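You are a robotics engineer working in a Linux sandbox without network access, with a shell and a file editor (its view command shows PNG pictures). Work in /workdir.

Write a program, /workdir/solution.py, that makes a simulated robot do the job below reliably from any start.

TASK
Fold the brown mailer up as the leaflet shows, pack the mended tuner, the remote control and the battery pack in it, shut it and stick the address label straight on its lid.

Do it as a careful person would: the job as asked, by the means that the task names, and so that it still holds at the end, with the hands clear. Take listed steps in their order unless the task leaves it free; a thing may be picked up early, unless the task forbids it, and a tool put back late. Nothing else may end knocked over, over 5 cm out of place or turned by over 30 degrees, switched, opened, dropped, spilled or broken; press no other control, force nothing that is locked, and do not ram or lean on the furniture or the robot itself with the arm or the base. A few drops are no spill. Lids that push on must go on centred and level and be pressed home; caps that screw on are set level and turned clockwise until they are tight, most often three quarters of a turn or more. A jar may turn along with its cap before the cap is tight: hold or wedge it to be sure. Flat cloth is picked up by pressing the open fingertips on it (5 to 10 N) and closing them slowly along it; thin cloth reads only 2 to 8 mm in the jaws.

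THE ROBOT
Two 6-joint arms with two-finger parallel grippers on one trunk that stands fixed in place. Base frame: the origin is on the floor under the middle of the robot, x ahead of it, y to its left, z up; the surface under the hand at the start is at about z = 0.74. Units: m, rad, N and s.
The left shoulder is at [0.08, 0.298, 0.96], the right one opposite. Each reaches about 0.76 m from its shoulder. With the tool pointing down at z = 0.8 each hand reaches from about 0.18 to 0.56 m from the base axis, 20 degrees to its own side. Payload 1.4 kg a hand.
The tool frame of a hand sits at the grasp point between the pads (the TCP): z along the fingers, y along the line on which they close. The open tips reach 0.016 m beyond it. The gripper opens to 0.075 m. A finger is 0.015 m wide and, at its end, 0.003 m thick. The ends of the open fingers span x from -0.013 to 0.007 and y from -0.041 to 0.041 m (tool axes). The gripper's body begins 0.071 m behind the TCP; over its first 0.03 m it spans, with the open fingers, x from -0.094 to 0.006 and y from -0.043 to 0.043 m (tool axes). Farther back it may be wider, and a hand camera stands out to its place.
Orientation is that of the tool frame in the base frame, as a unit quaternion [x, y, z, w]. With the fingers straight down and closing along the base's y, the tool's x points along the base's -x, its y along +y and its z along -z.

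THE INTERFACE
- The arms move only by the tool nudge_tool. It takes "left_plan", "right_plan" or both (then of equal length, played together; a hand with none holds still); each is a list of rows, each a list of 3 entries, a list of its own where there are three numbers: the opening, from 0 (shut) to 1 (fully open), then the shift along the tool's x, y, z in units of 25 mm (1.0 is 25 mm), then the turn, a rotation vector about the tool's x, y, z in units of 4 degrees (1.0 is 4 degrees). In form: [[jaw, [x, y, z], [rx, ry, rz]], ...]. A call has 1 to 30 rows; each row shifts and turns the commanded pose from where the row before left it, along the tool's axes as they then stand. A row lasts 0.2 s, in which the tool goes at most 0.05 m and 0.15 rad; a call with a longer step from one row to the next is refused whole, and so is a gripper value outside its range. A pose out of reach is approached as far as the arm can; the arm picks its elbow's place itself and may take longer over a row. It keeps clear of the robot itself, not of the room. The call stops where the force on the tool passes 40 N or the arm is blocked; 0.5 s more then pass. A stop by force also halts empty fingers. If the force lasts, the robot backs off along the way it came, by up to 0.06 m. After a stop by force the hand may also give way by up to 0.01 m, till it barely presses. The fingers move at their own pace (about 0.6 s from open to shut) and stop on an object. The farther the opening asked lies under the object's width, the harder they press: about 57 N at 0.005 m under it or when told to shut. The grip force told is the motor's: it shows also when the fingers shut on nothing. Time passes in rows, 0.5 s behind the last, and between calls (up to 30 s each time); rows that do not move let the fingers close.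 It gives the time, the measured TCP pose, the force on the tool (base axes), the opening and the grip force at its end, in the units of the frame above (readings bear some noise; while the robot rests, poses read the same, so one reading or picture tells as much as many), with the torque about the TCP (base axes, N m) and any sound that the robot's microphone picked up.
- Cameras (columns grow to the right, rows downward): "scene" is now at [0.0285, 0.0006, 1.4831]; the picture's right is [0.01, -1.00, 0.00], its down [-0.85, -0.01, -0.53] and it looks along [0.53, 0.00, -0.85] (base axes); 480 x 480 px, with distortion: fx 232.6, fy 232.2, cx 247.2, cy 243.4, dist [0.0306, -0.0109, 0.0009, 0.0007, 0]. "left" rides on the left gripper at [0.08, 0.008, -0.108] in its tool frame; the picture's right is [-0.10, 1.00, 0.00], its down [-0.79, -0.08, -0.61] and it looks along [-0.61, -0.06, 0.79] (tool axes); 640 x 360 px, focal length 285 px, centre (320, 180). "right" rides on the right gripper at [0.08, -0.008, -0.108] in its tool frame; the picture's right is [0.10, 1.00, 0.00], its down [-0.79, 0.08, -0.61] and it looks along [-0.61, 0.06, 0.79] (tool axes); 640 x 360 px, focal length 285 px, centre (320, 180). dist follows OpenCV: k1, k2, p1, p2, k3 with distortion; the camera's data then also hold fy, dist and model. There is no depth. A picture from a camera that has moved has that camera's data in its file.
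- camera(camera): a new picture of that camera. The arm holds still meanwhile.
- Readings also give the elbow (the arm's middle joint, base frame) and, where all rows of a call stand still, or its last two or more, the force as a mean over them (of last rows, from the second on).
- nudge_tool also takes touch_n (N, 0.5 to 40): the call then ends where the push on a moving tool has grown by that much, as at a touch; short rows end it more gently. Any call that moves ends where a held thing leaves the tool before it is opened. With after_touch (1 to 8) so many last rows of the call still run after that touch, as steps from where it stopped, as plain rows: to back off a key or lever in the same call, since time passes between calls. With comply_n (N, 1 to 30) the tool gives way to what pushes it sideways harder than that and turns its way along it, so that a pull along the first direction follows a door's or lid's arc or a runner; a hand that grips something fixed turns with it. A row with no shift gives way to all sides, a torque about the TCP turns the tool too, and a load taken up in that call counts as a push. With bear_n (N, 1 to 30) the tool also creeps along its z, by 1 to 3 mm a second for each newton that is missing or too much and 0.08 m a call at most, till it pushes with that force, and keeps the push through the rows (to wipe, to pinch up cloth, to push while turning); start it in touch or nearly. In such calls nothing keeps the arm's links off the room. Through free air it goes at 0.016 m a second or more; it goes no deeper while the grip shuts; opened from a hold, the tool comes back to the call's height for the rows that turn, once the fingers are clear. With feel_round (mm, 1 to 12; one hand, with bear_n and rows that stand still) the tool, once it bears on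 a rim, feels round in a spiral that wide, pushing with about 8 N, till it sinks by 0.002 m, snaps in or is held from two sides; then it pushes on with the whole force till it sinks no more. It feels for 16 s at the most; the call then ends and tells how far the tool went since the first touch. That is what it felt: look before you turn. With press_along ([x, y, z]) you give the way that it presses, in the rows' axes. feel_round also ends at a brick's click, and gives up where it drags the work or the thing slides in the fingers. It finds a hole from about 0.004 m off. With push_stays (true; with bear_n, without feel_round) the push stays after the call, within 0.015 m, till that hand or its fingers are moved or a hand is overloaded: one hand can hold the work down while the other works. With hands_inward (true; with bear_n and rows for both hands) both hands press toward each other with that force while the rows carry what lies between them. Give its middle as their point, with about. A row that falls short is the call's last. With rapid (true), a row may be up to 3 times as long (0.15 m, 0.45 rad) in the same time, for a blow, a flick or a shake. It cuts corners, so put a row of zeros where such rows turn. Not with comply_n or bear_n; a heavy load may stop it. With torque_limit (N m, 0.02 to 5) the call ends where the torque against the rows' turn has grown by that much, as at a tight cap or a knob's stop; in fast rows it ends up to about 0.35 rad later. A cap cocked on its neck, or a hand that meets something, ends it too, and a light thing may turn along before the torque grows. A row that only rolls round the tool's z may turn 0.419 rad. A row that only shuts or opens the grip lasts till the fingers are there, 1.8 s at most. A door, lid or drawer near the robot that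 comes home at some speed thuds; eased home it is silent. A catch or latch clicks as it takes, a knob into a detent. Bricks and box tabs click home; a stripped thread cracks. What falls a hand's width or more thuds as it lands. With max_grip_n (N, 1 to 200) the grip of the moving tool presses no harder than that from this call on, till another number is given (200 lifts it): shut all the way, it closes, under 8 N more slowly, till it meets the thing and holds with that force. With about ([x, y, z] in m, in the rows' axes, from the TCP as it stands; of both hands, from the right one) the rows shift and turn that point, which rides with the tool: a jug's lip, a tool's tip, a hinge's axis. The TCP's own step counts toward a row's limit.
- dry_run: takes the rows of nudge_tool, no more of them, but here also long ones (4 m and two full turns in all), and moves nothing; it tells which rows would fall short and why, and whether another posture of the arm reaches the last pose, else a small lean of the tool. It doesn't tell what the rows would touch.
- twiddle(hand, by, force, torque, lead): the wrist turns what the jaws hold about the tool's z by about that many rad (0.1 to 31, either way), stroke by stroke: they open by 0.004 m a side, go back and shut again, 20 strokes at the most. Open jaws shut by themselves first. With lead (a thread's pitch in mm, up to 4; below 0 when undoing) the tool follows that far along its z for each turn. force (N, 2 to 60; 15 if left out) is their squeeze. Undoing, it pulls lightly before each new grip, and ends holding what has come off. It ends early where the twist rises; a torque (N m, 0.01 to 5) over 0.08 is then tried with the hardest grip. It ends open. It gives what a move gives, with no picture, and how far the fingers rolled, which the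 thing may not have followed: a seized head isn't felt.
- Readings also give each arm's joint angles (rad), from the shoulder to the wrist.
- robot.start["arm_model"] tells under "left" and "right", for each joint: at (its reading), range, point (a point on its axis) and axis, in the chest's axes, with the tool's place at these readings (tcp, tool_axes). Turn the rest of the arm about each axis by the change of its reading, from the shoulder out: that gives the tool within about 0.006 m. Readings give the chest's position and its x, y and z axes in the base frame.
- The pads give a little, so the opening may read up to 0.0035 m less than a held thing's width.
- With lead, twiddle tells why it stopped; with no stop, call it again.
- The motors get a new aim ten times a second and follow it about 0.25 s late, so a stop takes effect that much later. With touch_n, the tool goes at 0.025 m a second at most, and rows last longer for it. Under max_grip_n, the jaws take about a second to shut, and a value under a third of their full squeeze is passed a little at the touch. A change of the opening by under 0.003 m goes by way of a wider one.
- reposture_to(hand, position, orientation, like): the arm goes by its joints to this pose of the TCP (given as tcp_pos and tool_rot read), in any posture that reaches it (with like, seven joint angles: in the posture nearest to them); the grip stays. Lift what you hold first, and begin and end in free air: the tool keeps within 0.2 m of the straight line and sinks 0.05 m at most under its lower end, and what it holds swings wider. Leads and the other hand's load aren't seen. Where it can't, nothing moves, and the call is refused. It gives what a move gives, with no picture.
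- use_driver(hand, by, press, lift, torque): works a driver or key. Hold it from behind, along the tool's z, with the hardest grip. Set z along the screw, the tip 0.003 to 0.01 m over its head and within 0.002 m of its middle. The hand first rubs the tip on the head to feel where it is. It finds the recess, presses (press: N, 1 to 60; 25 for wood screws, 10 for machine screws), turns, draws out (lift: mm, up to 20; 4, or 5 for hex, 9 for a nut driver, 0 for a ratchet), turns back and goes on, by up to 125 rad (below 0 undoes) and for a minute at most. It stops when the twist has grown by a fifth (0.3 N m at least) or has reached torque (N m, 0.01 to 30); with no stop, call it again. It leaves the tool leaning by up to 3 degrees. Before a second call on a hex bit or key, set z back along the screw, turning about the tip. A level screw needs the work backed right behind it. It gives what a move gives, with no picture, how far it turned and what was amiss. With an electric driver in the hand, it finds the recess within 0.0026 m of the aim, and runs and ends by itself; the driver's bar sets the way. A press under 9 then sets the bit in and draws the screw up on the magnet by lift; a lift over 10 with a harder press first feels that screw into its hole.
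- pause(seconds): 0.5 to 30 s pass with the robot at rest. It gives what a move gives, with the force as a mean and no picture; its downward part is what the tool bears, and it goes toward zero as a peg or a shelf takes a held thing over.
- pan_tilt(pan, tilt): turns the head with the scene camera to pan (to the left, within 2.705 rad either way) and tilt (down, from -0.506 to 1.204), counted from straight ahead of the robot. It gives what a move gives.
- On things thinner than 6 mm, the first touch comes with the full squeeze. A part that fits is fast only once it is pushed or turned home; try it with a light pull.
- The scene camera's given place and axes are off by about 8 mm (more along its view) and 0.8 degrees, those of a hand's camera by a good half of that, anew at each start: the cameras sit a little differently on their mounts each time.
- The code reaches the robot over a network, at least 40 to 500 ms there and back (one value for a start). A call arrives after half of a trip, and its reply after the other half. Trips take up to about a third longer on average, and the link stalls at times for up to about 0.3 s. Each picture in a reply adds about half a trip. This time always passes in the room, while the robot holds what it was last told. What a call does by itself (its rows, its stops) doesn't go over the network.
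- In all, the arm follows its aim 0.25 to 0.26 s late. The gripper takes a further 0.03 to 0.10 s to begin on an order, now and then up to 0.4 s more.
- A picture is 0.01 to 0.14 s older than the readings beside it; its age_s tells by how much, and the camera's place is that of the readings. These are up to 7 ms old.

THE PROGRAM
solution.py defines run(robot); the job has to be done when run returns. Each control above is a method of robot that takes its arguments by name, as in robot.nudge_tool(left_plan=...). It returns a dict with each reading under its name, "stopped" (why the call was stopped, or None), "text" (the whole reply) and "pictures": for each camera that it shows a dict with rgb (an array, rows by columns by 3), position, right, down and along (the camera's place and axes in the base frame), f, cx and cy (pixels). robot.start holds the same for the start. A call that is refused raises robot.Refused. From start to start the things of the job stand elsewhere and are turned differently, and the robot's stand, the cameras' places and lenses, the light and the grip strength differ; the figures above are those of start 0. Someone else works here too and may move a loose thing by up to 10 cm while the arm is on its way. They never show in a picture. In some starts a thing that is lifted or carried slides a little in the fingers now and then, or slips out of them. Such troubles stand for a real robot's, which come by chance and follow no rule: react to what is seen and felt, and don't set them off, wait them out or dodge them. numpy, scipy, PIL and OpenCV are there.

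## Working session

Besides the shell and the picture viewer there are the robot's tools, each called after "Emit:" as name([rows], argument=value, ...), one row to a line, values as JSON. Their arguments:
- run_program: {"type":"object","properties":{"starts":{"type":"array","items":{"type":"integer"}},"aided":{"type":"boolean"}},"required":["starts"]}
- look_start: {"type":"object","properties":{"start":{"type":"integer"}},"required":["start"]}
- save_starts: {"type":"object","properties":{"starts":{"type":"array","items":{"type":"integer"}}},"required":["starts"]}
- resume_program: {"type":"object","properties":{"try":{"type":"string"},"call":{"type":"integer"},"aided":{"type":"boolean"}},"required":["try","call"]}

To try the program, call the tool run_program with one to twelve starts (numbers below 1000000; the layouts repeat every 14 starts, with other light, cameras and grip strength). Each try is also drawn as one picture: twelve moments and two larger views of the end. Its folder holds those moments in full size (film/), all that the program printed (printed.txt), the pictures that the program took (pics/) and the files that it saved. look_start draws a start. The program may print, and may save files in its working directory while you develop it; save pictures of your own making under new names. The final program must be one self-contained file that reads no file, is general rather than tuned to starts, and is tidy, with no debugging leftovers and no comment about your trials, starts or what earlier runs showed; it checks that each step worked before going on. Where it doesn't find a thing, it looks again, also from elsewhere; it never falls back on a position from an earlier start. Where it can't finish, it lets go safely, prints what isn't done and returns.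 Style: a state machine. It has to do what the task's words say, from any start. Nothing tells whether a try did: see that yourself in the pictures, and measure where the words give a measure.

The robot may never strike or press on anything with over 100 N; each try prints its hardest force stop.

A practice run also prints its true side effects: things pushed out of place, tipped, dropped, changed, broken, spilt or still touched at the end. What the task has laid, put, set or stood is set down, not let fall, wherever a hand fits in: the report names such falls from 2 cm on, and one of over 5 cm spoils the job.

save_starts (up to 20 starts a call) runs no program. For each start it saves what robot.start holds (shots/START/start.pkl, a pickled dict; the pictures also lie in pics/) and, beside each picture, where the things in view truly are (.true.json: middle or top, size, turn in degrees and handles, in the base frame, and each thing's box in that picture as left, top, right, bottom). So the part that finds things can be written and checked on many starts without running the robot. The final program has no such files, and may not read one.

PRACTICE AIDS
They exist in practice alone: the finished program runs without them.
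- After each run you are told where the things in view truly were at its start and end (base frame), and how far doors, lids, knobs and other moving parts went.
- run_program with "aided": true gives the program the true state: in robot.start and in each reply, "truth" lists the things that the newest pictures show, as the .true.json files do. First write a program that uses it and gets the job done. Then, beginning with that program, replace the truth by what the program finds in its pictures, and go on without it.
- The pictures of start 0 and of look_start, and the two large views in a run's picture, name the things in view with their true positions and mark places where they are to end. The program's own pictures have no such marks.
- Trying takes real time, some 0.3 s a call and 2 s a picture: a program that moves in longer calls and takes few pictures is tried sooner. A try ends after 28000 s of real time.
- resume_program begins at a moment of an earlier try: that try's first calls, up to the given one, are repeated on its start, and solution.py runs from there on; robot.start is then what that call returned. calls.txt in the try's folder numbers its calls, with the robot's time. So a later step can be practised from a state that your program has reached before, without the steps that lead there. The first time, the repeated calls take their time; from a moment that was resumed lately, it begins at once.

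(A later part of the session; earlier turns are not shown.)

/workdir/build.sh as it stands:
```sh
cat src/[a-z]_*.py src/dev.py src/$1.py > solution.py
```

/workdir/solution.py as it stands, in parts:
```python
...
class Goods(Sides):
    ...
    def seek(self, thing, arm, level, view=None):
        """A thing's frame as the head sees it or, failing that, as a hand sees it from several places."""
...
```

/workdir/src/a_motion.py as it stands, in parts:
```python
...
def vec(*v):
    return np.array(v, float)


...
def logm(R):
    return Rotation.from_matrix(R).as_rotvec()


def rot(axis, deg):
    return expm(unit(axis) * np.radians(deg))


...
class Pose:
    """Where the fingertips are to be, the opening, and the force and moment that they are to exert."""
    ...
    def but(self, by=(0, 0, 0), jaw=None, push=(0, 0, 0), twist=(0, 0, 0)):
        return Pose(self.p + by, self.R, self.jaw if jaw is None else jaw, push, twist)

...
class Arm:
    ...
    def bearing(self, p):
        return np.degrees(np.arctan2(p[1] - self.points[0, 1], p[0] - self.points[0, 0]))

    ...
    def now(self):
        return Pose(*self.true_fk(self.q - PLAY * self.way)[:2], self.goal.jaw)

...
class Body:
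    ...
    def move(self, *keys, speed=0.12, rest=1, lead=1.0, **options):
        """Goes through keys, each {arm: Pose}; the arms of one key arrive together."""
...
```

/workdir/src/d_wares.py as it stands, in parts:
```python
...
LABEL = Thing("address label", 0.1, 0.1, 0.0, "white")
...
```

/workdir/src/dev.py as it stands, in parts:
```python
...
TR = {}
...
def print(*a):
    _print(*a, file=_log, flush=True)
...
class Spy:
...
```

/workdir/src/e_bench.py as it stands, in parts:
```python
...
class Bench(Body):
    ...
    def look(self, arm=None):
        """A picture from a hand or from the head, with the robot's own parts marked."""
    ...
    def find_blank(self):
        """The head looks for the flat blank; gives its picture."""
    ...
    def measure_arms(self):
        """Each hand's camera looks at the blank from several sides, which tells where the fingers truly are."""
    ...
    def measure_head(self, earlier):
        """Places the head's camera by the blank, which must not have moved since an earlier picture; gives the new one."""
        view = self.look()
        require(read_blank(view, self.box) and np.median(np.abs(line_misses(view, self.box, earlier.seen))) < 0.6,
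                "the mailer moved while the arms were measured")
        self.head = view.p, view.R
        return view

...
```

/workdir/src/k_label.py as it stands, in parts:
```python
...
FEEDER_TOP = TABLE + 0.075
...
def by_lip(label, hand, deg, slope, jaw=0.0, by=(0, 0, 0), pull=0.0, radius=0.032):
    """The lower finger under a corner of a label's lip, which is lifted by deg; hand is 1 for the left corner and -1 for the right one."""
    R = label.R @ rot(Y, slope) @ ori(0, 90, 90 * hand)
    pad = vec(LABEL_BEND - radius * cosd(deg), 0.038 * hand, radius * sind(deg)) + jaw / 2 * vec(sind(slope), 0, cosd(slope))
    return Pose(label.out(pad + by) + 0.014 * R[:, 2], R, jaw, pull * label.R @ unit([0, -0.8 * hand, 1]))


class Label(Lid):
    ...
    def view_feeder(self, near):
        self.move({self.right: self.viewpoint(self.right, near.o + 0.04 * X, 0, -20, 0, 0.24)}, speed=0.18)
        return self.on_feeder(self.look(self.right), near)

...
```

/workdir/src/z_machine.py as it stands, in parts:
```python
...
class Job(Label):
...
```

```bash
cd /workdir && cp old/src_099/a_motion.py src/a_motion.py && cat > src/exp71.py <<'E'
def run(robot):
    j=Job(Spy(robot));L,R=j.left,j.right
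    Body.move=_move
    v=j.find_blank();j.both=(R,);j.measure_arms();j.both=(L,R);j.measure_head(v)
    F=j.view_feeder(j.seek(LABEL, R, FEEDER_TOP));f0=vec(*TR['label feeder']['centre'])
    hand=1 if R.bearing(F.o)<F.yaw else -1
    o=(0,0.002*hand,0)
    j.move({R: by_lip(F, hand, 10, 70, 0.04, (-0.03, 0, 0.05))}, speed=0.18)
    j.move({R: by_lip(F, hand, 10, 70, 0.04, (-0.03, 0, 0.002))})
    j.move(*[{R: by_lip(F, hand, deg, 70, 0.04,o)} for deg in (14, 30, 45, 65)], speed=0.03)
    j.move({R: by_lip(F, hand, 70, 70,0,o)}, speed=0.02, rest=3)
    j.move({R: by_lip(F, hand, 78, 78,0,o).but(push=4*Z)}, speed=0.04)
    P=R.now
    def see(tag):
        j.look(R);a,b=TR['address label'],TR['label feeder']
        print(j.robot.n,tag,(F.R.T@(R.now.p-P.p)*1e3).round(),np.degrees(F.R.T@logm(R.now.R@P.R.T)).round(1),(F.R.T@R.force).round(),(F.R.T@j.reply['right_torque']).round(2),'L',a['tilt'],a['yaw'],'F',b['tilt'],((b['centre']-f0)*1e3).round())
        return 2 if abs(a['tilt']-b['tilt'])>3 or a['centre'][2]-b['centre'][2]>0.06 else 1 if b['tilt']>1 else 0
    see('shut %d'%hand)
    for pull,roll in ((6,1),(7,2),(8,3),(9,4),(10,5),(11,7),(12,9),(13,12),(14,16)):
        j.move({R:Pose(P.p,rot(F.R[:,0],hand*roll)@P.R,0,F.R@vec(-0.2*pull,0.5*roll*hand,pull))},speed=0.04)
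        if see(f'{pull} {roll}')==2: break
    else: return
    for z in (0.025,0.1): j.move({R:P.but(z*Z)},speed=0.04);see(f'lift {z}')
E
bash build.sh exp71
```

```text
(no output)
```

Emit:
run_program(starts=[33,36,38,0], aided=true)

```text
start 33: the program ran to its end; ended at 71 s after 47 calls; force stops 0; side effects: parcel label is still touched; picture: runs/101_start33/film.png
truly, at the start (base frame, m): brown mailer middle [0.38, 0.066, 0.742], turned -75.0 degrees; mended tuner middle [0.548, 0.339, 0.749], turned -13.0 degrees; brown mailer inside top [0.384, 0.067, 0.743], turned -75.0 degrees; remote control middle [0.345, 0.345, 0.748], turned -88.0 degrees; battery pack middle [0.688, 0.307, 0.748], turned -116.0 degrees; address label middle [0.344, -0.385, 0.815], turned -93.0 degrees; brown mailer left outer wall middle [0.344, 0.201, 0.742], turned to 0.1 degrees (shut 90.0, open 0.0); brown mailer left wall top middle [0.334, 0.239, 0.742], turned to -0.0 degrees (shut 90.0, open 0.0); brown mailer front wall middle [0.283, 0.039, 0.741], turned to 0.0 degrees (shut 90.0, open 0.0); brown mailer left inner wall middle [0.323, 0.277, 0.742], turned to -0.0 degrees (shut 90.0, open 0.0); brown mailer right front ear middle [0.318, -0.085, 0.742], turned to 0.0 degrees (shut 90.0, open 0.0); brown mailer left front ear middle [0.251, 0.164, 0.741], turned to -0.0 degrees (shut 90.0, open 0.0); brown mailer left back ear middle [0.443, 0.216, 0.742], turned to 0.0 degrees (shut 90.0, open 0.0); brown mailer right outer wall middle [0.417, -0.07, 0.742], turned to 0.0 degrees (shut 90.0, open 0.0); brown mailer right wall top middle [0.427, -0.108, 0.742], turned to -0.0 degrees (shut 90.0, open 0.0); brown mailer back wall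 middle [0.477, 0.092, 0.742], turned to -0.0 degrees (shut 90.0, open 0.0)
truly, at the end (base frame, m): brown mailer middle [0.38, 0.066, 0.742], turned -75.0 degrees; mended tuner middle [0.548, 0.339, 0.749], turned -13.0 degrees; brown mailer inside top [0.384, 0.067, 0.743], turned -75.0 degrees; remote control middle [0.345, 0.345, 0.748], turned -88.0 degrees; battery pack middle [0.688, 0.307, 0.748], turned -116.0 degrees; address label middle [0.329, -0.386, 0.899], turned -95.0 degrees; label feeder middle [0.377, -0.387, 0.777], turned -93.0 degrees; folded grey t-shirt middle [0.458, 0.561, 0.769], turned -89.0 degrees; folded grey t-shirt middle [0.475, 0.566, 0.749], turned -91.0 degrees; brown mailer right inner wall middle [0.437, -0.146, 0.742], turned to -0.0 degrees (shut 90.0, open 0.0); brown mailer left inner wall middle [0.323, 0.277, 0.742], turned to -0.0 degrees (shut 90.0, open 0.0); brown mailer right wall top middle [0.427, -0.108, 0.742], turned to -0.0 degrees (shut 90.0, open 0.0); brown mailer right front ear middle [0.318, -0.085, 0.742], turned to 0.0 degrees (shut 90.0, open 0.0); brown mailer left wall top middle [0.334, 0.239, 0.742], turned to -0.0 degrees (shut 90.0, open 0.0); brown mailer right outer wall middle [0.417, -0.07, 0.742], turned to 0.0 degrees (shut 90.0, open 0.0); green t-shirt middle [0.628, -0.406, 0.763], its own corners (two of the hem, then the upper outer ends) [[0.696, -0.346, 0.746], [0.612, -0.427, 0.742], [0.585, -0.241, 0.741], [0.75, -0.314, 0.742]], the middle of its top edge [0.644, -0.27, 0.748], 21% lying open
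truly, parts that move: brown mailer left outer wall turns from 90 (shut) to 0 (open) degrees: 0.1 at the start, 0.1 to 0.1 on the way, 0.1 at the end; brown mailer left wall top turns from 90 (shut) to 0 (open) degrees: -0 at the start, -0 to -0 on the way, -0 at the end; brown mailer front wall turns from 90 (shut) to 0 (open) degrees: 0 at the start, 0 to 0 on the way, 0 at the end; brown mailer left inner wall turns from 90 (shut) to 0 (open) degrees: -0 at the start, -0 to -0 on the way, -0 at the end; brown mailer right front ear turns from 90 (shut) to 0 (open) degrees: 0 at the start, 0 to 0 on the way, 0 at the end; brown mailer left front ear turns from 90 (shut) to 0 (open) degrees: -0 at the start, -0 to -0 on the way, -0 at the end; brown mailer left back ear turns from 90 (shut) to 0 (open) degrees: 0 at the start, 0 to 0 on the way, 0 at the end; brown mailer right outer wall turns from 90 (shut) to 0 (open) degrees: 0 at the start, 0 to 0 on the way, 0 at the end

start 36: the program ran to its end; ended at 72 s after 50 calls; force stops 0; side effects: parcel label is still touched; picture: runs/101_start36/film.png
truly, at the start (base frame, m): brown mailer middle [0.266, -0.03, 0.741], turned -121.0 degrees; mended tuner middle [0.439, 0.241, 0.749], turned -176.0 degrees; brown mailer inside top [0.269, -0.032, 0.743], turned -121.0 degrees; remote control middle [0.244, 0.238, 0.748], turned -72.0 degrees; battery pack middle [0.496, 0.155, 0.748], turned 26.0 degrees; address label middle [0.265, -0.473, 0.815], turned -90.0 degrees; brown mailer right outer wall middle [0.194, -0.15, 0.741], turned to -0.0 degrees (shut 90.0, open 0.0); brown mailer right back ear middle [0.285, -0.191, 0.741], turned to 0.0 degrees (shut 90.0, open 0.0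); brown mailer left front ear middle [0.246, 0.132, 0.741], turned to -0.0 degrees (shut 90.0, open 0.0); brown mailer back wall middle [0.352, -0.081, 0.741], turned to -0.0 degrees (shut 90.0, open 0.0); brown mailer left wall top middle [0.358, 0.125, 0.741], turned to 0.0 degrees (shut 90.0, open 0.0); brown mailer left outer wall middle [0.337, 0.09, 0.741], turned to -0.0 degrees (shut 90.0, open 0.0); brown mailer right wall top middle [0.174, -0.184, 0.741], turned to 0.0 degrees (shut 90.0, open 0.0); brown mailer left inner wall middle [0.378, 0.158, 0.741], turned to 0.0 degrees (shut 90.0, open 0.0); brown mailer front wall middle [0.18, 0.021, 0.741], turned to 0.0 degrees (shut 90.0, open 0.0); brown mailer right inner wall middle [0.154, -0.218, 0.741], turned to 0.0 degrees (shut 90.0, open 0.0)
truly, at the end (base frame, m): brown mailer middle [0.266, -0.03, 0.741], turned -121.0 degrees; mended tuner middle [0.439, 0.241, 0.749], turned -176.0 degrees; brown mailer inside top [0.269, -0.032, 0.743], turned -121.0 degrees; remote control middle [0.244, 0.238, 0.748], turned -72.0 degrees; battery pack middle [0.496, 0.155, 0.748], turned 26.0 degrees; address label middle [0.248, -0.473, 0.9], turned -92.0 degrees; label feeder middle [0.298, -0.473, 0.777], turned -90.0 degrees; folded grey t-shirt middle [0.358, 0.461, 0.769], turned -89.0 degrees; folded grey t-shirt middle [0.375, 0.466, 0.749], turned -91.0 degrees; brown mailer right inner wall middle [0.154, -0.218, 0.741], turned to 0.0 degrees (shut 90.0, open 0.0); brown mailer right lid wing middle [0.376, -0.235, 0.741], turned to 0.0 degrees (shut 90.0, open 0.0); brown mailer right back ear middle [0.285, -0.191, 0.741], turned to 0.0 degrees (shut 90.0, open 0.0); brown mailer right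 outer wall middle [0.194, -0.15, 0.741], turned to -0.0 degrees (shut 90.0, open 0.0); green t-shirt middle [0.528, -0.506, 0.763], its own corners (two of the hem, then the upper outer ends) [[0.596, -0.446, 0.746], [0.512, -0.527, 0.742], [0.485, -0.341, 0.741], [0.65, -0.414, 0.742]], the middle of its top edge [0.544, -0.371, 0.748], 21% lying open; parts board middle [0.375, 0.755, 0.75], turned -90.0 degrees; display block middle [0.457, 0.71, 0.755], turned -90.0 degrees
truly, parts that move: brown mailer right outer wall turns from 90 (shut) to 0 (open) degrees: -0 at the start, -0 to -0 on the way, -0 at the end; brown mailer right back ear turns from 90 (shut) to 0 (open) degrees: 0 at the start, 0 to 0 on the way, 0 at the end; brown mailer left front ear turns from 90 (shut) to 0 (open) degrees: -0 at the start, -0 to -0 on the way, -0 at the end; brown mailer back wall turns from 90 (shut) to 0 (open) degrees: -0 at the start, -0 to -0 on the way, -0 at the end; brown mailer left wall top turns from 90 (shut) to 0 (open) degrees: 0 at the start, 0 to 0 on the way, 0 at the end; brown mailer left outer wall turns from 90 (shut) to 0 (open) degrees: -0 at the start, -0 to -0 on the way, -0 at the end; brown mailer right wall top turns from 90 (shut) to 0 (open) degrees: 0 at the start, 0 to 0 on the way, 0 at the end; brown mailer left inner wall turns from 90 (shut) to 0 (open) degrees: 0 at the start, 0 to 0 on the way, 0 at the end

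start 38: the program ran to its end; ended at 88 s after 61 calls; force stops 0; side effects: parcel label is still touched; picture: runs/101_start38/film.png
truly, at the start (base frame, m): brown mailer middle [0.368, 0.023, 0.741], turned -72.0 degrees; mended tuner middle [0.511, 0.296, 0.749], turned -34.0 degrees; brown mailer inside top [0.372, 0.024, 0.743], turned -72.0 degrees; remote control middle [0.314, 0.327, 0.748], turned 59.0 degrees; battery pack middle [0.631, 0.276, 0.748], turned -116.0 degrees; address label middle [0.297, -0.359, 0.815], turned -102.0 degrees; brown mailer left inner wall middle [0.301, 0.231, 0.741], turned to 0.0 degrees (shut 90.0, open 0.0); brown mailer left wall top middle [0.313, 0.194, 0.741], turned to 0.0 degrees (shut 90.0, open 0.0); brown mailer left outer wall middle [0.325, 0.156, 0.741], turned to 0.0 degrees (shut 90.0, open 0.0); brown mailer left back ear middle [0.423, 0.176, 0.741], turned to 0.0 degrees (shut 90.0, open 0.0); brown mailer left front ear middle [0.234, 0.115, 0.741], turned to -0.0 degrees (shut 90.0, open 0.0); brown mailer front wall middle [0.273, -0.008, 0.741], turned to 0.0 degrees (shut 90.0, open 0.0); brown mailer right front ear middle [0.314, -0.13, 0.741], turned to -0.0 degrees (shut 90.0, open 0.0); brown mailer right outer wall middle [0.412, -0.11, 0.741], turned to -0.0 degrees (shut 90.0, open 0.0); brown mailer left lid wing middle [0.521, 0.198, 0.741], turned to 0.0 degrees (shut 90.0, open 0.0); brown mailer right wall top middle [0.424, -0.148, 0.741], turned to 0.0 degrees (shut 90.0, open 0.0)
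truly, at the end (base frame, m): brown mailer middle [0.368, 0.023, 0.741], turned -72.0 degrees; mended tuner middle [0.511, 0.296, 0.749], turned -34.0 degrees; brown mailer inside top [0.372, 0.024, 0.743], turned -72.0 degrees; remote control middle [0.314, 0.327, 0.748], turned 59.0 degrees; battery pack middle [0.631, 0.276, 0.748], turned -116.0 degrees; address label middle [0.279, -0.354, 0.898], turned -104.0 degrees; label feeder middle [0.329, -0.366, 0.777], turned -102.0 degrees; folded grey t-shirt middle [0.409, 0.561, 0.769], turned -89.0 degrees; folded grey t-shirt middle [0.426, 0.566, 0.749], turned -91.0 degrees; brown mailer right front ear middle [0.314, -0.13, 0.741], turned to -0.0 degrees (shut 90.0, open 0.0); brown mailer right inner wall middle [0.436, -0.186, 0.741], turned to 0.0 degrees (shut 90.0, open 0.0); brown mailer right wall top middle [0.424, -0.148, 0.741], turned to 0.0 degrees (shut 90.0, open 0.0); brown mailer right outer wall middle [0.412, -0.11, 0.741], turned to -0.0 degrees (shut 90.0, open 0.0); brown mailer left inner wall middle [0.301, 0.231, 0.741], turned to 0.0 degrees (shut 90.0, open 0.0); green t-shirt middle [0.578, -0.406, 0.763], its own corners (two of the hem, then the upper outer ends) [[0.646, -0.347, 0.746], [0.562, -0.427, 0.742], [0.535, -0.241, 0.741], [0.7, -0.314, 0.742]], the middle of its top edge [0.594, -0.271, 0.748], 21% lying open; brown mailer front wall middle [0.273, -0.008, 0.741], turned to 0.0 degrees (shut 90.0, open 0.0)
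truly, parts that move: brown mailer left inner wall turns from 90 (shut) to 0 (open) degrees: 0 at the start, 0 to 0 on the way, 0 at the end; brown mailer left wall top turns from 90 (shut) to 0 (open) degrees: 0 at the start, 0 to 0 on the way, 0 at the end; brown mailer left outer wall turns from 90 (shut) to 0 (open) degrees: 0 at the start, 0 to 0 on the way, 0 at the end; brown mailer left back ear turns from 90 (shut) to 0 (open) degrees: 0 at the start, 0 to 0 on the way, 0 at the end; brown mailer left front ear turns from 90 (shut) to 0 (open) degrees: -0 at the start, -0 to -0 on the way, -0 at the end; brown mailer front wall turns from 90 (shut) to 0 (open) degrees: 0 at the start, 0 to 0 on the way, 0 at the end; brown mailer right front ear turns from 90 (shut) to 0 (open) degrees: -0 at the start, -0 to -0 on the way, -0 at the end; brown mailer right outer wall turns from 90 (shut) to 0 (open) degrees: -0 at the start, -0 to -0 on the way, -0 at the end

start 0: the program ran to its end; ended at 72 s after 48 calls; force stops 0; side effects: parcel label is still touched; picture: runs/101_start0/film.png
truly, at the start (base frame, m): brown mailer middle [0.385, 0.107, 0.741], turned -63.0 degrees; mended tuner middle [0.776, 0.331, 0.749], turned -32.0 degrees; brown mailer inside top [0.389, 0.109, 0.743], turned -63.0 degrees; remote control middle [0.377, 0.381, 0.748], turned -113.0 degrees; battery pack middle [0.595, 0.393, 0.748], turned 91.0 degrees; address label middle [0.394, -0.341, 0.815], turned -92.0 degrees; brown mailer left wall top middle [0.304, 0.268, 0.741], turned to 0.0 degrees (shut 90.0, open 0.0); brown mailer left inner wall middle [0.286, 0.303, 0.741], turned to 0.0 degrees (shut 90.0, open 0.0); brown mailer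 left outer wall middle [0.322, 0.232, 0.741], turned to 0.0 degrees (shut 90.0, open 0.0); brown mailer front wall middle [0.296, 0.062, 0.741], turned to 0.0 degrees (shut 90.0, open 0.0); brown mailer left front ear middle [0.239, 0.177, 0.741], turned to -0.0 degrees (shut 90.0, open 0.0); brown mailer right front ear middle [0.355, -0.052, 0.741], turned to -0.0 degrees (shut 90.0, open 0.0); brown mailer left back ear middle [0.416, 0.267, 0.741], turned to 0.0 degrees (shut 90.0, open 0.0); brown mailer right outer wall middle [0.449, -0.018, 0.741], turned to -0.0 degrees (shut 90.0, open 0.0); brown mailer right wall top middle [0.467, -0.053, 0.741], turned to 0.0 degrees (shut 90.0, open 0.0); brown mailer back wall middle [0.475, 0.153, 0.741], turned to -0.0 degrees (shut 90.0, open 0.0)
truly, at the end (base frame, m): brown mailer middle [0.385, 0.107, 0.741], turned -63.0 degrees; mended tuner middle [0.776, 0.331, 0.749], turned -32.0 degrees; brown mailer inside top [0.389, 0.109, 0.743], turned -63.0 degrees; remote control middle [0.377, 0.381, 0.748], turned -113.0 degrees; battery pack middle [0.595, 0.393, 0.748], turned 91.0 degrees; address label middle [0.378, -0.341, 0.899], turned -94.0 degrees; label feeder middle [0.427, -0.342, 0.777], turned -92.0 degrees; brown mailer left inner wall middle [0.286, 0.303, 0.741], turned to 0.0 degrees (shut 90.0, open 0.0); folded grey t-shirt middle [0.458, 0.611, 0.769], turned -89.0 degrees; brown mailer right inner wall middle [0.484, -0.088, 0.741], turned to 0.0 degrees (shut 90.0, open 0.0); green t-shirt middle [0.628, -0.356, 0.763], its own corners (two of the hem, then the upper outer ends) [[0.696, -0.296, 0.746], [0.612, -0.377, 0.742], [0.585, -0.191, 0.741], [0.75, -0.264, 0.742]], the middle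 of its top edge [0.644, -0.22, 0.748], 21% lying open; folded grey t-shirt middle [0.475, 0.616, 0.749], turned -91.0 degrees; brown mailer right front ear middle [0.355, -0.052, 0.741], turned to -0.0 degrees (shut 90.0, open 0.0); brown mailer left wall top middle [0.304, 0.268, 0.741], turned to 0.0 degrees (shut 90.0, open 0.0); brown mailer right wall top middle [0.467, -0.053, 0.741], turned to 0.0 degrees (shut 90.0, open 0.0); brown mailer left outer wall middle [0.322, 0.232, 0.741], turned to 0.0 degrees (shut 90.0, open 0.0)
truly, parts that move: brown mailer left wall top turns from 90 (shut) to 0 (open) degrees: 0 at the start, 0 to 0 on the way, 0 at the end; brown mailer left inner wall turns from 90 (shut) to 0 (open) degrees: 0 at the start, 0 to 0 on the way, 0 at the end; brown mailer left outer wall turns from 90 (shut) to 0 (open) degrees: 0 at the start, 0 to 0 on the way, 0 at the end; brown mailer front wall turns from 90 (shut) to 0 (open) degrees: 0 at the start, 0 to 0 on the way, 0 at the end; brown mailer left front ear turns from 90 (shut) to 0 (open) degrees: -0 at the start, -0 to -0 on the way, -0 at the end; brown mailer right front ear turns from 90 (shut) to 0 (open) degrees: -0 at the start, -0 to -0 on the way, -0 at the end; brown mailer left back ear turns from 90 (shut) to 0 (open) degrees: 0 at the start, 0 to 0 on the way, 0 at the end; brown mailer right outer wall turns from 90 (shut) to 0 (open) degrees: -0 at the start, -0 to -0 on the way, -0 at the end
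```

```bash
cd /workdir; for r in runs/101_*; do echo == $r; grep -v FIND $r/log.txt| cut -c1-170 | tr -s ' ' | sed 's/\. / /g;s/\.\]/]/g'; done
```

```text
== runs/101_start0
 !! miss right 11 [-41 13 93 78 89 -18]
38 shut 1 [0 0 0] [0 0 0] [-3 -1 1] [ 0.09 -0.01 0.08] L 0 -92.0 F 0 [0 0 0]
42 6 1 [-0 0 3] [1.9 0.2 0 ] [-3 0 -1] [-0.11 -0.02 -0.1 ] L 4 -92.0 F 0 [0 0 0]
45 lift 0.025 [-2 -2 23] [-0.1 0.8 -0.3] [-1 -1 -3] [ 0.02 -0.08 0.06] L 27 -93.0 F 0 [0 0 0]
48 lift 0.1 [-2 -1 99] [ 0 0.4 -0.3] [ 0 -0 -2] [-0.07 -0.01 0.03] L 81 -94.0 F 0 [0 0 0]
== runs/101_start33
37 shut 1 [0 0 0] [0 0 0] [-7 -1 4] [-0.09 -0.02 0.07] L 0 -93.0 F 0 [0 0 0]
41 6 1 [-0 0 5] [ 1 -0.2 0.2] [-1 -0 -2] [-0.11 0.02 -0.08] L 7 -93.0 F 0 [0 0 0]
44 lift 0.025 [-1 -3 24] [-0.5 0.3 -0.2] [-0 -0 -3] [ 0 -0.02 0.03] L 27 -93.0 F 0 [0 0 0]
47 lift 0.1 [ -0 -1 101] [-0.1 0.1 -0.2] [ 0 -1 -1] [-0.08 -0.05 0.03] L 80 -95.0 F 0 [0 0 0]
== runs/101_start36
37 shut 1 [0 0 0] [0 0 0] [-1 2 -5] [ 0.11 -0.05 0.01] L 0 -90.0 F 0 [0 0 0]
40 6 1 [-0 0 0] [ 1.2 0.3 -0.3] [-0 3 -4] [0.03 0.08 0.15] L 0 -90.0 F 0 [0 0 0]
44 7 2 [-0 0 4] [2.8 0.4 0 ] [-2 2 -0] [-0.09 0.06 -0.05] L 6 -90.0 F 0 [0 0 0]
47 lift 0.025 [-1 -0 25] [ 0.2 0 -0.2] [-0 -1 -3] [-0 -0.07 0.06] L 29 -90.0 F 0 [0 0 0]
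50 lift 0.1 [ -0 0 101] [ 0.3 0.3 -0.1] [-1 -0 -1] [ 0.01 -0.06 0.05] L 80 -92.0 F 0 [0 0 0]
== runs/101_start38
37 shut 1 [ 1 -0 1] [-0 -0.1 -0 ] [-3 -2 -4] [ 0.09 -0.03 0.11] L 0 -102.0 F 0 [0 0 0]
40 6 1 [ 1 -0 1] [ 1.1 -0 0.2] [-3 0 -3] [ 0.02 -0.03 -0.06] L 0 -102.0 F 0 [0 0 0]
43 7 2 [ 0 -0 1] [2.2 0.1 0.1] [-4 1 -2] [-0.17 0.02 -0.16] L 0 -102.0 F 0 [0 0 0]
46 8 3 [-0 0 2] [ 2.8 -0 0.3] [-4 -0 -2] [-0.2 0.05 -0.15] L 1 -102.0 F 0 [0 0 0]
49 9 4 [-0 0 3] [ 4.2 -0.1 0.3] [-4 -1 -1] [-0.23 0.06 -0.1 ] L 3 -102.0 F 0 [0 0 0]
52 10 5 [-0 1 4] [5.4 0 0.5] [-4 -2 -1] [-0.31 0.09 -0.15] L 2 -102.0 F 0 [0 0 0]
55 11 7 [0 0 6] [ 7.2 -0.1 0.3] [-4 -4 -2] [-0.28 0.09 -0.11] L 4 -102.0 F 0 [0 0 0]
58 lift 0.025 [-3 -1 24] [-0.2 0.5 -0.4] [-0 -1 -2] [-0.03 -0.03 0.02] L 27 -102.0 F 0 [0 0 0]
61 lift 0.1 [-3 0 98] [-0 0.5 -0 ] [-0 -0 -2] [-0.01 -0.05 -0.09] L 80 -104.0 F 0 [0 0 0]
```

```bash
cd /workdir; ls src; wc -l src/[a-z]_*.py; cat ed.py; cat build.sh; cat src/a_motion.py
```

```text
a_motion.py
b_cam.py
c_blank.py
d_mailer.py
d_track.py
d_wares.py
dev.py
e_bench.py
exp60.py
exp61.py
exp62.py
exp63.py
exp64.py
exp65.py
exp66.py
exp67.py
exp70.py
exp71.py
g_walls.py
h_sides.py
i_goods.py
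j_lid.py
k_label.py
kin.py
z_machine.py
   348 src/a_motion.py
    44 src/b_cam.py
   243 src/c_blank.py
    50 src/d_mailer.py
   196 src/d_track.py
    52 src/d_wares.py
   162 src/e_bench.py
   188 src/g_walls.py
   216 src/h_sides.py
   289 src/i_goods.py
   151 src/j_lid.py
   119 src/k_label.py
   103 src/z_machine.py
  2161 total
def sub(f,a,b,n=1):
    f='/workdir/src/'+f if '/' not in f else f
    s=open(f).read(); assert s.count(a)==n,(f,a,s.count(a)); open(f,'w').write(s.replace(a,b))
cat src/[a-z]_*.py src/dev.py src/$1.py > solution.py
import re
from collections import Counter, namedtuple
from contextlib import suppress

import cv2
import numpy as np
from scipy import ndimage
from scipy.optimize import least_squares
from scipy.spatial import KDTree
from scipy.spatial.transform import Rotation

# ---------------------------------------------------------------- geometry

X, Y, Z = np.eye(3)
HANDS = ("left", "right")
DOWN = np.diag([-1.0, 1.0, -1.0])
TIP = np.array([0.0, 0.0, 0.016])  # end of the fingers in the tool frame
JAW_MAX = 0.075


def vec(*v):
    return np.array(v, float)


def unit(v):
    return np.asarray(v, float) / np.linalg.norm(v)


def expm(w):
    return cv2.Rodrigues(np.asarray(w, float))[0]


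def logm(R):
    return Rotation.from_matrix(R).as_rotvec()


def rot(axis, deg):
    return expm(unit(axis) * np.radians(deg))


def sind(deg):
    return np.sin(np.radians(deg))


def cosd(deg):
    return np.cos(np.radians(deg))


def wrap(deg, period=360.0):
    return (deg + period / 2) % period - period / 2


def ori(yaw=0.0, pitch=0.0, roll=0.0):
    """Fingers down, leaned by pitch toward the heading yaw, then rolled about themselves."""
    return rot(Z, yaw) @ rot(Y, -pitch) @ DOWN @ rot(Z, roll)


def corners(low, high):
    return np.stack(np.meshgrid(*zip(low, high)), -1).reshape(-1, len(low))


def rod(a, b, radius):
    """Points that span a rod with round ends."""
    ball = radius * np.array([unit(np.subtract(way, 1)) for way in np.ndindex(3, 3, 3) if way != (1, 1, 1)])
    return np.vstack([a + ball, b + ball])


def newton_step(misses, x, size=1e-5):
    """One Gauss-Newton step toward the least squares of misses(x)."""
    r = misses(x)
    J = np.array([misses(x + size * e) - r for e in np.eye(len(x))]).T / size
    return x - np.linalg.lstsq(J, r, rcond=None)[0]


class Failed(Exception):
    """A step did not work."""


def require(condition, otherwise):
    if not condition:
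        raise Failed(otherwise)


# ---------------------------------------------------------------- arms

JOINTS = [0, 1, 3, 4, 5, 6]
STIFFNESS = vec(80, 80, 80, 10, 10, 10)  # N m / rad
LAG = vec(0, 0, 0, 0.45, 0.45, 0.45)  # rows by which the wrist follows later than the arm
PLAY = np.radians([0.22, 0.09, 0.0, 0.04, 0.09, 0.08])  # by which a link trails its motor
# An arm's errors: link angles minus motor readings (6), shift of the tool (3), shift and turn of the camera's mount (6).
ERROR_GUESS = np.r_[np.radians([0.0, 0.0, 0.4, 0.0, 0.0, 0.0]), np.zeros(9)]
ERROR_SPREAD = np.r_[np.radians([0.5, 0.5, 0.5, 3.0, 3.0, 3.0]), [0.002] * 3, [0.004] * 3, [0.008] * 3]
MIDDLE_POSTURE = vec(0.0, 0.55, 1.5, 0.9, 1.57, 0.0)
LIMIT_MARGIN = 0.10
MOST_STRAIN = vec(0.098, 0.28)  # m, rad; a hand that trails its aim by much more counts as blocked
WRIST, CAMERA = vec(-0.044, 0, -0.185), vec(0.08, 0, -0.124)  # from the fingertips, in the tool's axes
FINGER = (((0.007, 0), (-0.007, 0), (-0.04, 0.037), (-0.06, 0.051), (-0.06, 0.085), (0.007, 0.085)),  # x and depth behind the tip
          ((-0.06, 0.051), (-0.094, 0.062), (-0.094, 0.085), (-0.06, 0.085)))


def off_beam(p, R):
    """The nearest place ahead of p at which a hand's camera and wrist clear the beam that carries the arms."""
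    needs = [0.15 + np.sqrt(radius ** 2 - max(0, z - 0.89) ** 2) - x
             for (x, _, z), radius in ((p + R @ CAMERA, 0.043), (p + R @ WRIST, 0.062)) if z < 0.89 + radius]
    return p + max([0, *needs]) * X


class Pose:
    """Where the fingertips are to be, the opening, and the force that they are to exert."""

    def __init__(self, p, R, jaw=0.0, push=(0, 0, 0)):
        self.p, self.R, self.jaw, self.push = np.array(p, float), R, jaw, np.array(push, float)

    def but(self, by=(0, 0, 0), jaw=None, push=(0, 0, 0)):
        return Pose(self.p + by, self.R, self.jaw if jaw is None else jaw, push)

    def toward(self, other, s):
        return Pose(self.p + s * (other.p - self.p), self.R @ expm(s * logm(self.R.T @ other.R)),
                    self.jaw + s * (other.jaw - self.jaw), self.push + s * (other.push - self.push))


class Arm:
    def __init__(self, start, hand):
        model, chest = start["arm_model"][hand], np.array(start["chest position"])
        self.hand = hand
        self.side = 1 if hand == "left" else -1
        self.q0 = np.array(model["at"])[JOINTS]
        self.limits = np.array(model["range"])[JOINTS] + [LIMIT_MARGIN, -LIMIT_MARGIN]
        self.limits[2, 0] = 0.42  # the elbow stays bent
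        self.points = np.array(model["point"])[JOINTS] + chest
        self.axes = np.array([unit(model["axis"][j]) for j in JOINTS])
        self.R0 = Rotation.from_matrix(np.array(model["tool_axes"]).T).as_matrix()
        self.p0 = np.array(model["tcp"]) + chest + self.R0 @ TIP
        self.read(start)
        self.sent, self.aim_known = Pose(self.p0 - self.R0 @ TIP, self.R0, self.width), True
        self.way = np.zeros(6)
        self.set_errors(ERROR_GUESS)
        self.miss = 0.0
        self.q_goal = self.drawn = self.q.copy()
        self.goal = Pose(*self.true_fk(self.q)[:2], self.width)

    def read(self, reply):
        self.q = np.array(reply[self.hand + "_joint angles"])[JOINTS]
        self.width = reply[self.hand + "_gripper_width"]
        self.force = np.array(reply[self.hand + "_ft_force"])

    def aim_is_reading(self, reply):
        self.sent = Pose(reply[self.hand + "_tcp_pos"], Rotation.from_quat(reply[self.hand + "_tool_rot"]).as_matrix(), self.sent.jaw)
        self.aim_known = False

    def chain(self, q):
        """Fingertip place and tool axes, and a point and the direction of each joint's axis."""
        R, t = np.eye(3), np.zeros(3)
        points, axes = np.zeros((6, 3)), np.zeros((6, 3))
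        for i in range(6):
            points[i], axes[i] = R @ self.points[i] + t, R @ self.axes[i]
            R = R @ expm(self.axes[i] * (q[i] - self.q0[i]))
            t = points[i] - R @ self.points[i]
        return R @ self.p0 + t, R @ self.R0, points, axes

    def fk(self, q):
        """Fingertip place, tool axes and Jacobian as the robot itself reckons them."""
        p, R, points, axes = self.chain(q)
        a, r = axes.T, (p - points).T
        return p, R, np.concatenate([a[[1, 2, 0]] * r[[2, 0, 1]] - a[[2, 0, 1]] * r[[1, 2, 0]], a])

    def set_errors(self, errors):
        self.errors, self.offset, self.mount = errors, errors[:6], errors[9:]
        self.shift = errors[6:9] + self.fk(MIDDLE_POSTURE)[0] - self.fk(MIDDLE_POSTURE + self.offset)[0]

    def true_fk(self, q):
        p, R, J = self.fk(q + self.offset)
        return p + self.shift, R, J

    def solve(self, p, R, q=None):
        """Joint readings that bring the fingertips to a pose, and by how much they miss it."""
        q = (self.q_goal if q is None else q).copy()
        weight = vec(1, 1, 1, 0.1, 0.1, 0.1)
        for _ in range(60):
            pc, Rc, J = self.true_fk(q)
            e = weight * np.r_[p - pc, logm(R @ Rc.T)]
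            J = weight[:, None] * J
            dq = np.linalg.solve(J.T @ J + 2e-5 * np.eye(6), J.T @ e)
            stuck = ((q <= self.limits[:, 0]) & (dq < 0)) | ((q >= self.limits[:, 1]) & (dq > 0))
            if stuck.any():
                J[:, stuck] = 0
                dq = np.linalg.solve(J.T @ J + 2e-5 * np.eye(6), J.T @ e)
            if np.abs(dq).max() < 1e-4:
                break
            q = np.clip(q + dq * min(1.0, 0.3 / np.abs(dq).max()), *self.limits.T)
        return q, np.linalg.norm(e)

    def reaches(self, pose):
        """Whether the hand can take a pose, clear of the beam that carries the arms."""
        wrist, camera = pose.p + pose.R @ WRIST, pose.p + pose.R @ CAMERA
        return wrist[0] > 0.215 and camera[0] > 0.19 and self.solve(pose.p, pose.R, self.facing(pose.p))[1] < 0.001

    def facing(self, p):
        """The middle posture, turned toward a point."""
        return MIDDLE_POSTURE + np.radians([self.bearing(p), 0, 0, 0, 0, 0])

    def bearing(self, p):
        return np.degrees(np.arctan2(p[1] - self.points[0, 1], p[0] - self.points[0, 0]))

    def friction(self, q):
        """How far each joint trails its aim (rad); the shoulder's share grows with its load."""
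        shoulder = np.clip(0.0165 + 0.016 * np.sin(q[1]), 0.010, 0.031)
        return vec(0.005, shoulder, 0.0175, 0.015, 0.0125, 0.0125) + PLAY

    @property
    def now(self):
        return Pose(*self.true_fk(self.q - PLAY * self.way)[:2], self.goal.jaw)

    def parts(self):
        """The arm as it stands, as convex clouds of points."""
        p, R, points, axes = self.chain(self.q + self.offset)
        wrist = p + R @ WRIST
        shoulder, elbow, forearm = [point + axes[3] * (axes[3] @ (wrist - point)) for point in points[1:4]]
        hand = [[(x, s * (self.width / 2 + thick), -d) for x, d in profile for thick in (0, 0.003 + 0.28 * d)] for s in (1, -1) for profile in FINGER]
        hand += [corners((-0.096, -0.05, -0.125), (0.008, 0.05, -0.075)), rod(WRIST, vec(-0.044, 0, -0.13), 0.036),
                 rod(vec(-0.02, 0, -0.138), CAMERA, 0.014), rod(CAMERA, CAMERA + [0.01, 0, -0.015], 0.028)]
        parts = [p + np.array(part) @ R.T for part in hand]
        parts += [rod(wrist, wrist + self.side * 0.07 * axes[4], 0.042), rod(wrist, forearm, 0.048), rod(forearm, elbow, 0.05), rod(elbow, shoulder, 0.06)]
        return [part + self.shift for part in parts]

    def aims(self, poses, lead):
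        """Aims for a run of poses; each joint's aim leads by its friction and by the push asked for."""
        aims = []
        if not self.goal.push.any():
            self.drawn = self.q - PLAY * self.way
        for pose in poses:
            q, miss = self.solve(pose.p, pose.R)
            self.miss = max(self.miss, miss)
            J = self.fk(q)[2]
            give = J[:3].T @ pose.push / STIFFNESS
            give /= max(1.0, *np.linalg.norm((J @ give).reshape(2, 3), axis=1) / MOST_STRAIN)
            change = q + 0.2 * give - self.drawn
            moving = np.abs(change) > 0.002
            self.way = np.where(moving, np.sign(change), self.way)
            self.drawn = self.drawn + change * moving
            aim = np.clip(q + lead * self.way * self.friction(q) + give + LAG * (q - self.q_goal), *(self.limits + [-0.03, 0.03]).T)
            p, R, _ = self.fk(aim)
            aims.append(Pose(off_beam(p, R) - R @ TIP, R, pose.jaw))
            self.q_goal, self.goal = q, pose
        return aims

    def row(self, aim):
        shift = self.sent.R.T @ (aim.p - self.sent.p)
        turn = np.degrees(logm(self.sent.R.T @ aim.R))
        self.sent = aim
        return [float(np.clip(aim.jaw / JAW_MAX, 0, 1)), (shift / 0.025).tolist(), (turn / 4).tolist()]


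def between(first, keys, shift, turn, load=np.inf):
    """Fills in steps between keys, each {arm: Pose}, so that none is longer than the bounds."""
    last, steps = dict(first), []
    for key in keys:
        n = 1
        for arm, pose in key.items():
            was = last[arm]
            size = max(np.linalg.norm(pose.p - was.p) / shift, np.linalg.norm(logm(was.R.T @ pose.R)) / turn,
                       np.linalg.norm(pose.push - was.push) / load)
            n = max(n, int(np.ceil(size - 1e-6)))
        steps += [{arm: was.toward(key.get(arm, was), i / n) for arm, was in last.items()} for i in range(1, n + 1)]
        last.update(key)
    return steps


class Body:
    def __init__(self, robot):
        self.robot = robot
        self.arms = {hand: Arm(robot.start, hand) for hand in HANDS}
        self.left, self.right = self.arms["left"], self.arms["right"]
        self.both = (self.left, self.right)
        self.reply = robot.start
        self.clicks, self.still = 0, False

    def other(self, arm):
        return self.right if arm is self.left else self.left

    def take(self, reply):
        self.reply = reply
        self.clicks += sum(line.count("click") for line in reply["text"].splitlines() if line.startswith("heard"))
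        for arm in self.both:
            arm.read(reply)
            if "commanded pose is now the measured one" in reply["text"] or arm.hand + " hand out of reach" in reply["text"]:
                arm.aim_is_reading(reply)

    def agree_on_aims(self):
        """After a stop or a row that fell short the robot's aim is known only roughly, so it is set anew."""
        for arm in self.both:
            if not arm.aim_known:
                with suppress(self.robot.Refused):
                    reply = self.robot.reposture_to(hand=arm.hand, position=arm.sent.p.tolist(), like=self.reply[arm.hand + "_joint angles"],
                                                    orientation=Rotation.from_matrix(arm.sent.R).as_quat().tolist())
                    arm.aim_known = True
                    self.take(reply)

    def move(self, *keys, speed=0.12, rest=1, lead=1.0, **options):
        """Goes through keys, each {arm: Pose}; the arms of one key arrive together."""
        arms = [arm for arm in self.arms.values() if any(arm in key for key in keys)]
        steps = between({arm: arm.goal for arm in arms}, keys, 0.2 * speed, min(0.1, 0.02 + speed), min(2.5, 40 * speed))
        steps += steps[-1:] * rest
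        for i in range(0, len(steps), 26):
            aims = zip(*[arm.aims([step[arm] for step in steps[i:i + 26]], lead) for arm in arms])
            self.play([dict(zip(arms, aim)) for aim in aims], options)

    def settle(self):
        """Waits till the arms have stopped swinging."""
        for _ in range(5):
            if self.still:
                return
            before = [arm.q for arm in self.both]
            self.take(self.robot.pause(seconds=0.5))
            self.still = np.allclose(before, [arm.q for arm in self.both], atol=0.0065)

    def catch_up(self, arms, within=0.004):
        """Hands that friction has held back pull harder, till they are level with their goals."""
        for _ in range(3):
            behind = {arm: (arm.goal.p - arm.now.p) * [1, 1, 0] for arm in arms}
            if max(np.linalg.norm(lag) for lag in behind.values()) < within:
                return
            self.move({arm: arm.goal.but(push=arm.goal.push + np.clip(170 * lag, -3, 3)) for arm, lag in behind.items()}, speed=0.03)

    def grip(self, arms, jaw, force=200, rest=3):
        """Sets the opening of some hands, which otherwise go on as they are."""
        self.move({arm: arm.goal.but(jaw=jaw, push=arm.goal.push) for arm in arms}, rest=rest, max_grip_n=force)

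    def play(self, aims, options):
        """Sends aims as rows. Goes on gently after the fingers have lost touch, and once after a jolt; any other stop fails the step."""
        self.still, jolts = False, 0
        while aims:
            before = {arm: arm.sent for arm in self.both}
            aims = between({arm: arm.sent for arm in aims[0]}, aims, 0.049, 0.148)
            plans = {arm.hand + "_plan": [arm.row(aim[arm]) for aim in aims[:30]] for arm in aims[0]}
            self.take(self.robot.nudge_tool(**plans, **options))
            stopped, stop = self.reply["stopped"], re.search(r"stopped in row (\d+).*(left the tool|passed its limit)", self.reply["text"])
            self.agree_on_aims()
            jolts += bool(stop) and stop[2] != "left the tool"
            if stop and jolts < 2:
                aims = [{**before, **aim} for aim in aims[int(stop[1]) - 1:]]
                aims[:1] = between({arm: arm.sent.but(jaw=aim.jaw) for arm, aim in aims[0].items()}, aims[:1], 0.007, 0.06)
            elif stopped:
                for arm in self.both:
                    arm.q_goal, arm.goal = arm.q.copy(), arm.now
                raise Failed(f"the arms were {stopped}")
            else:
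                aims = aims[30:]
```

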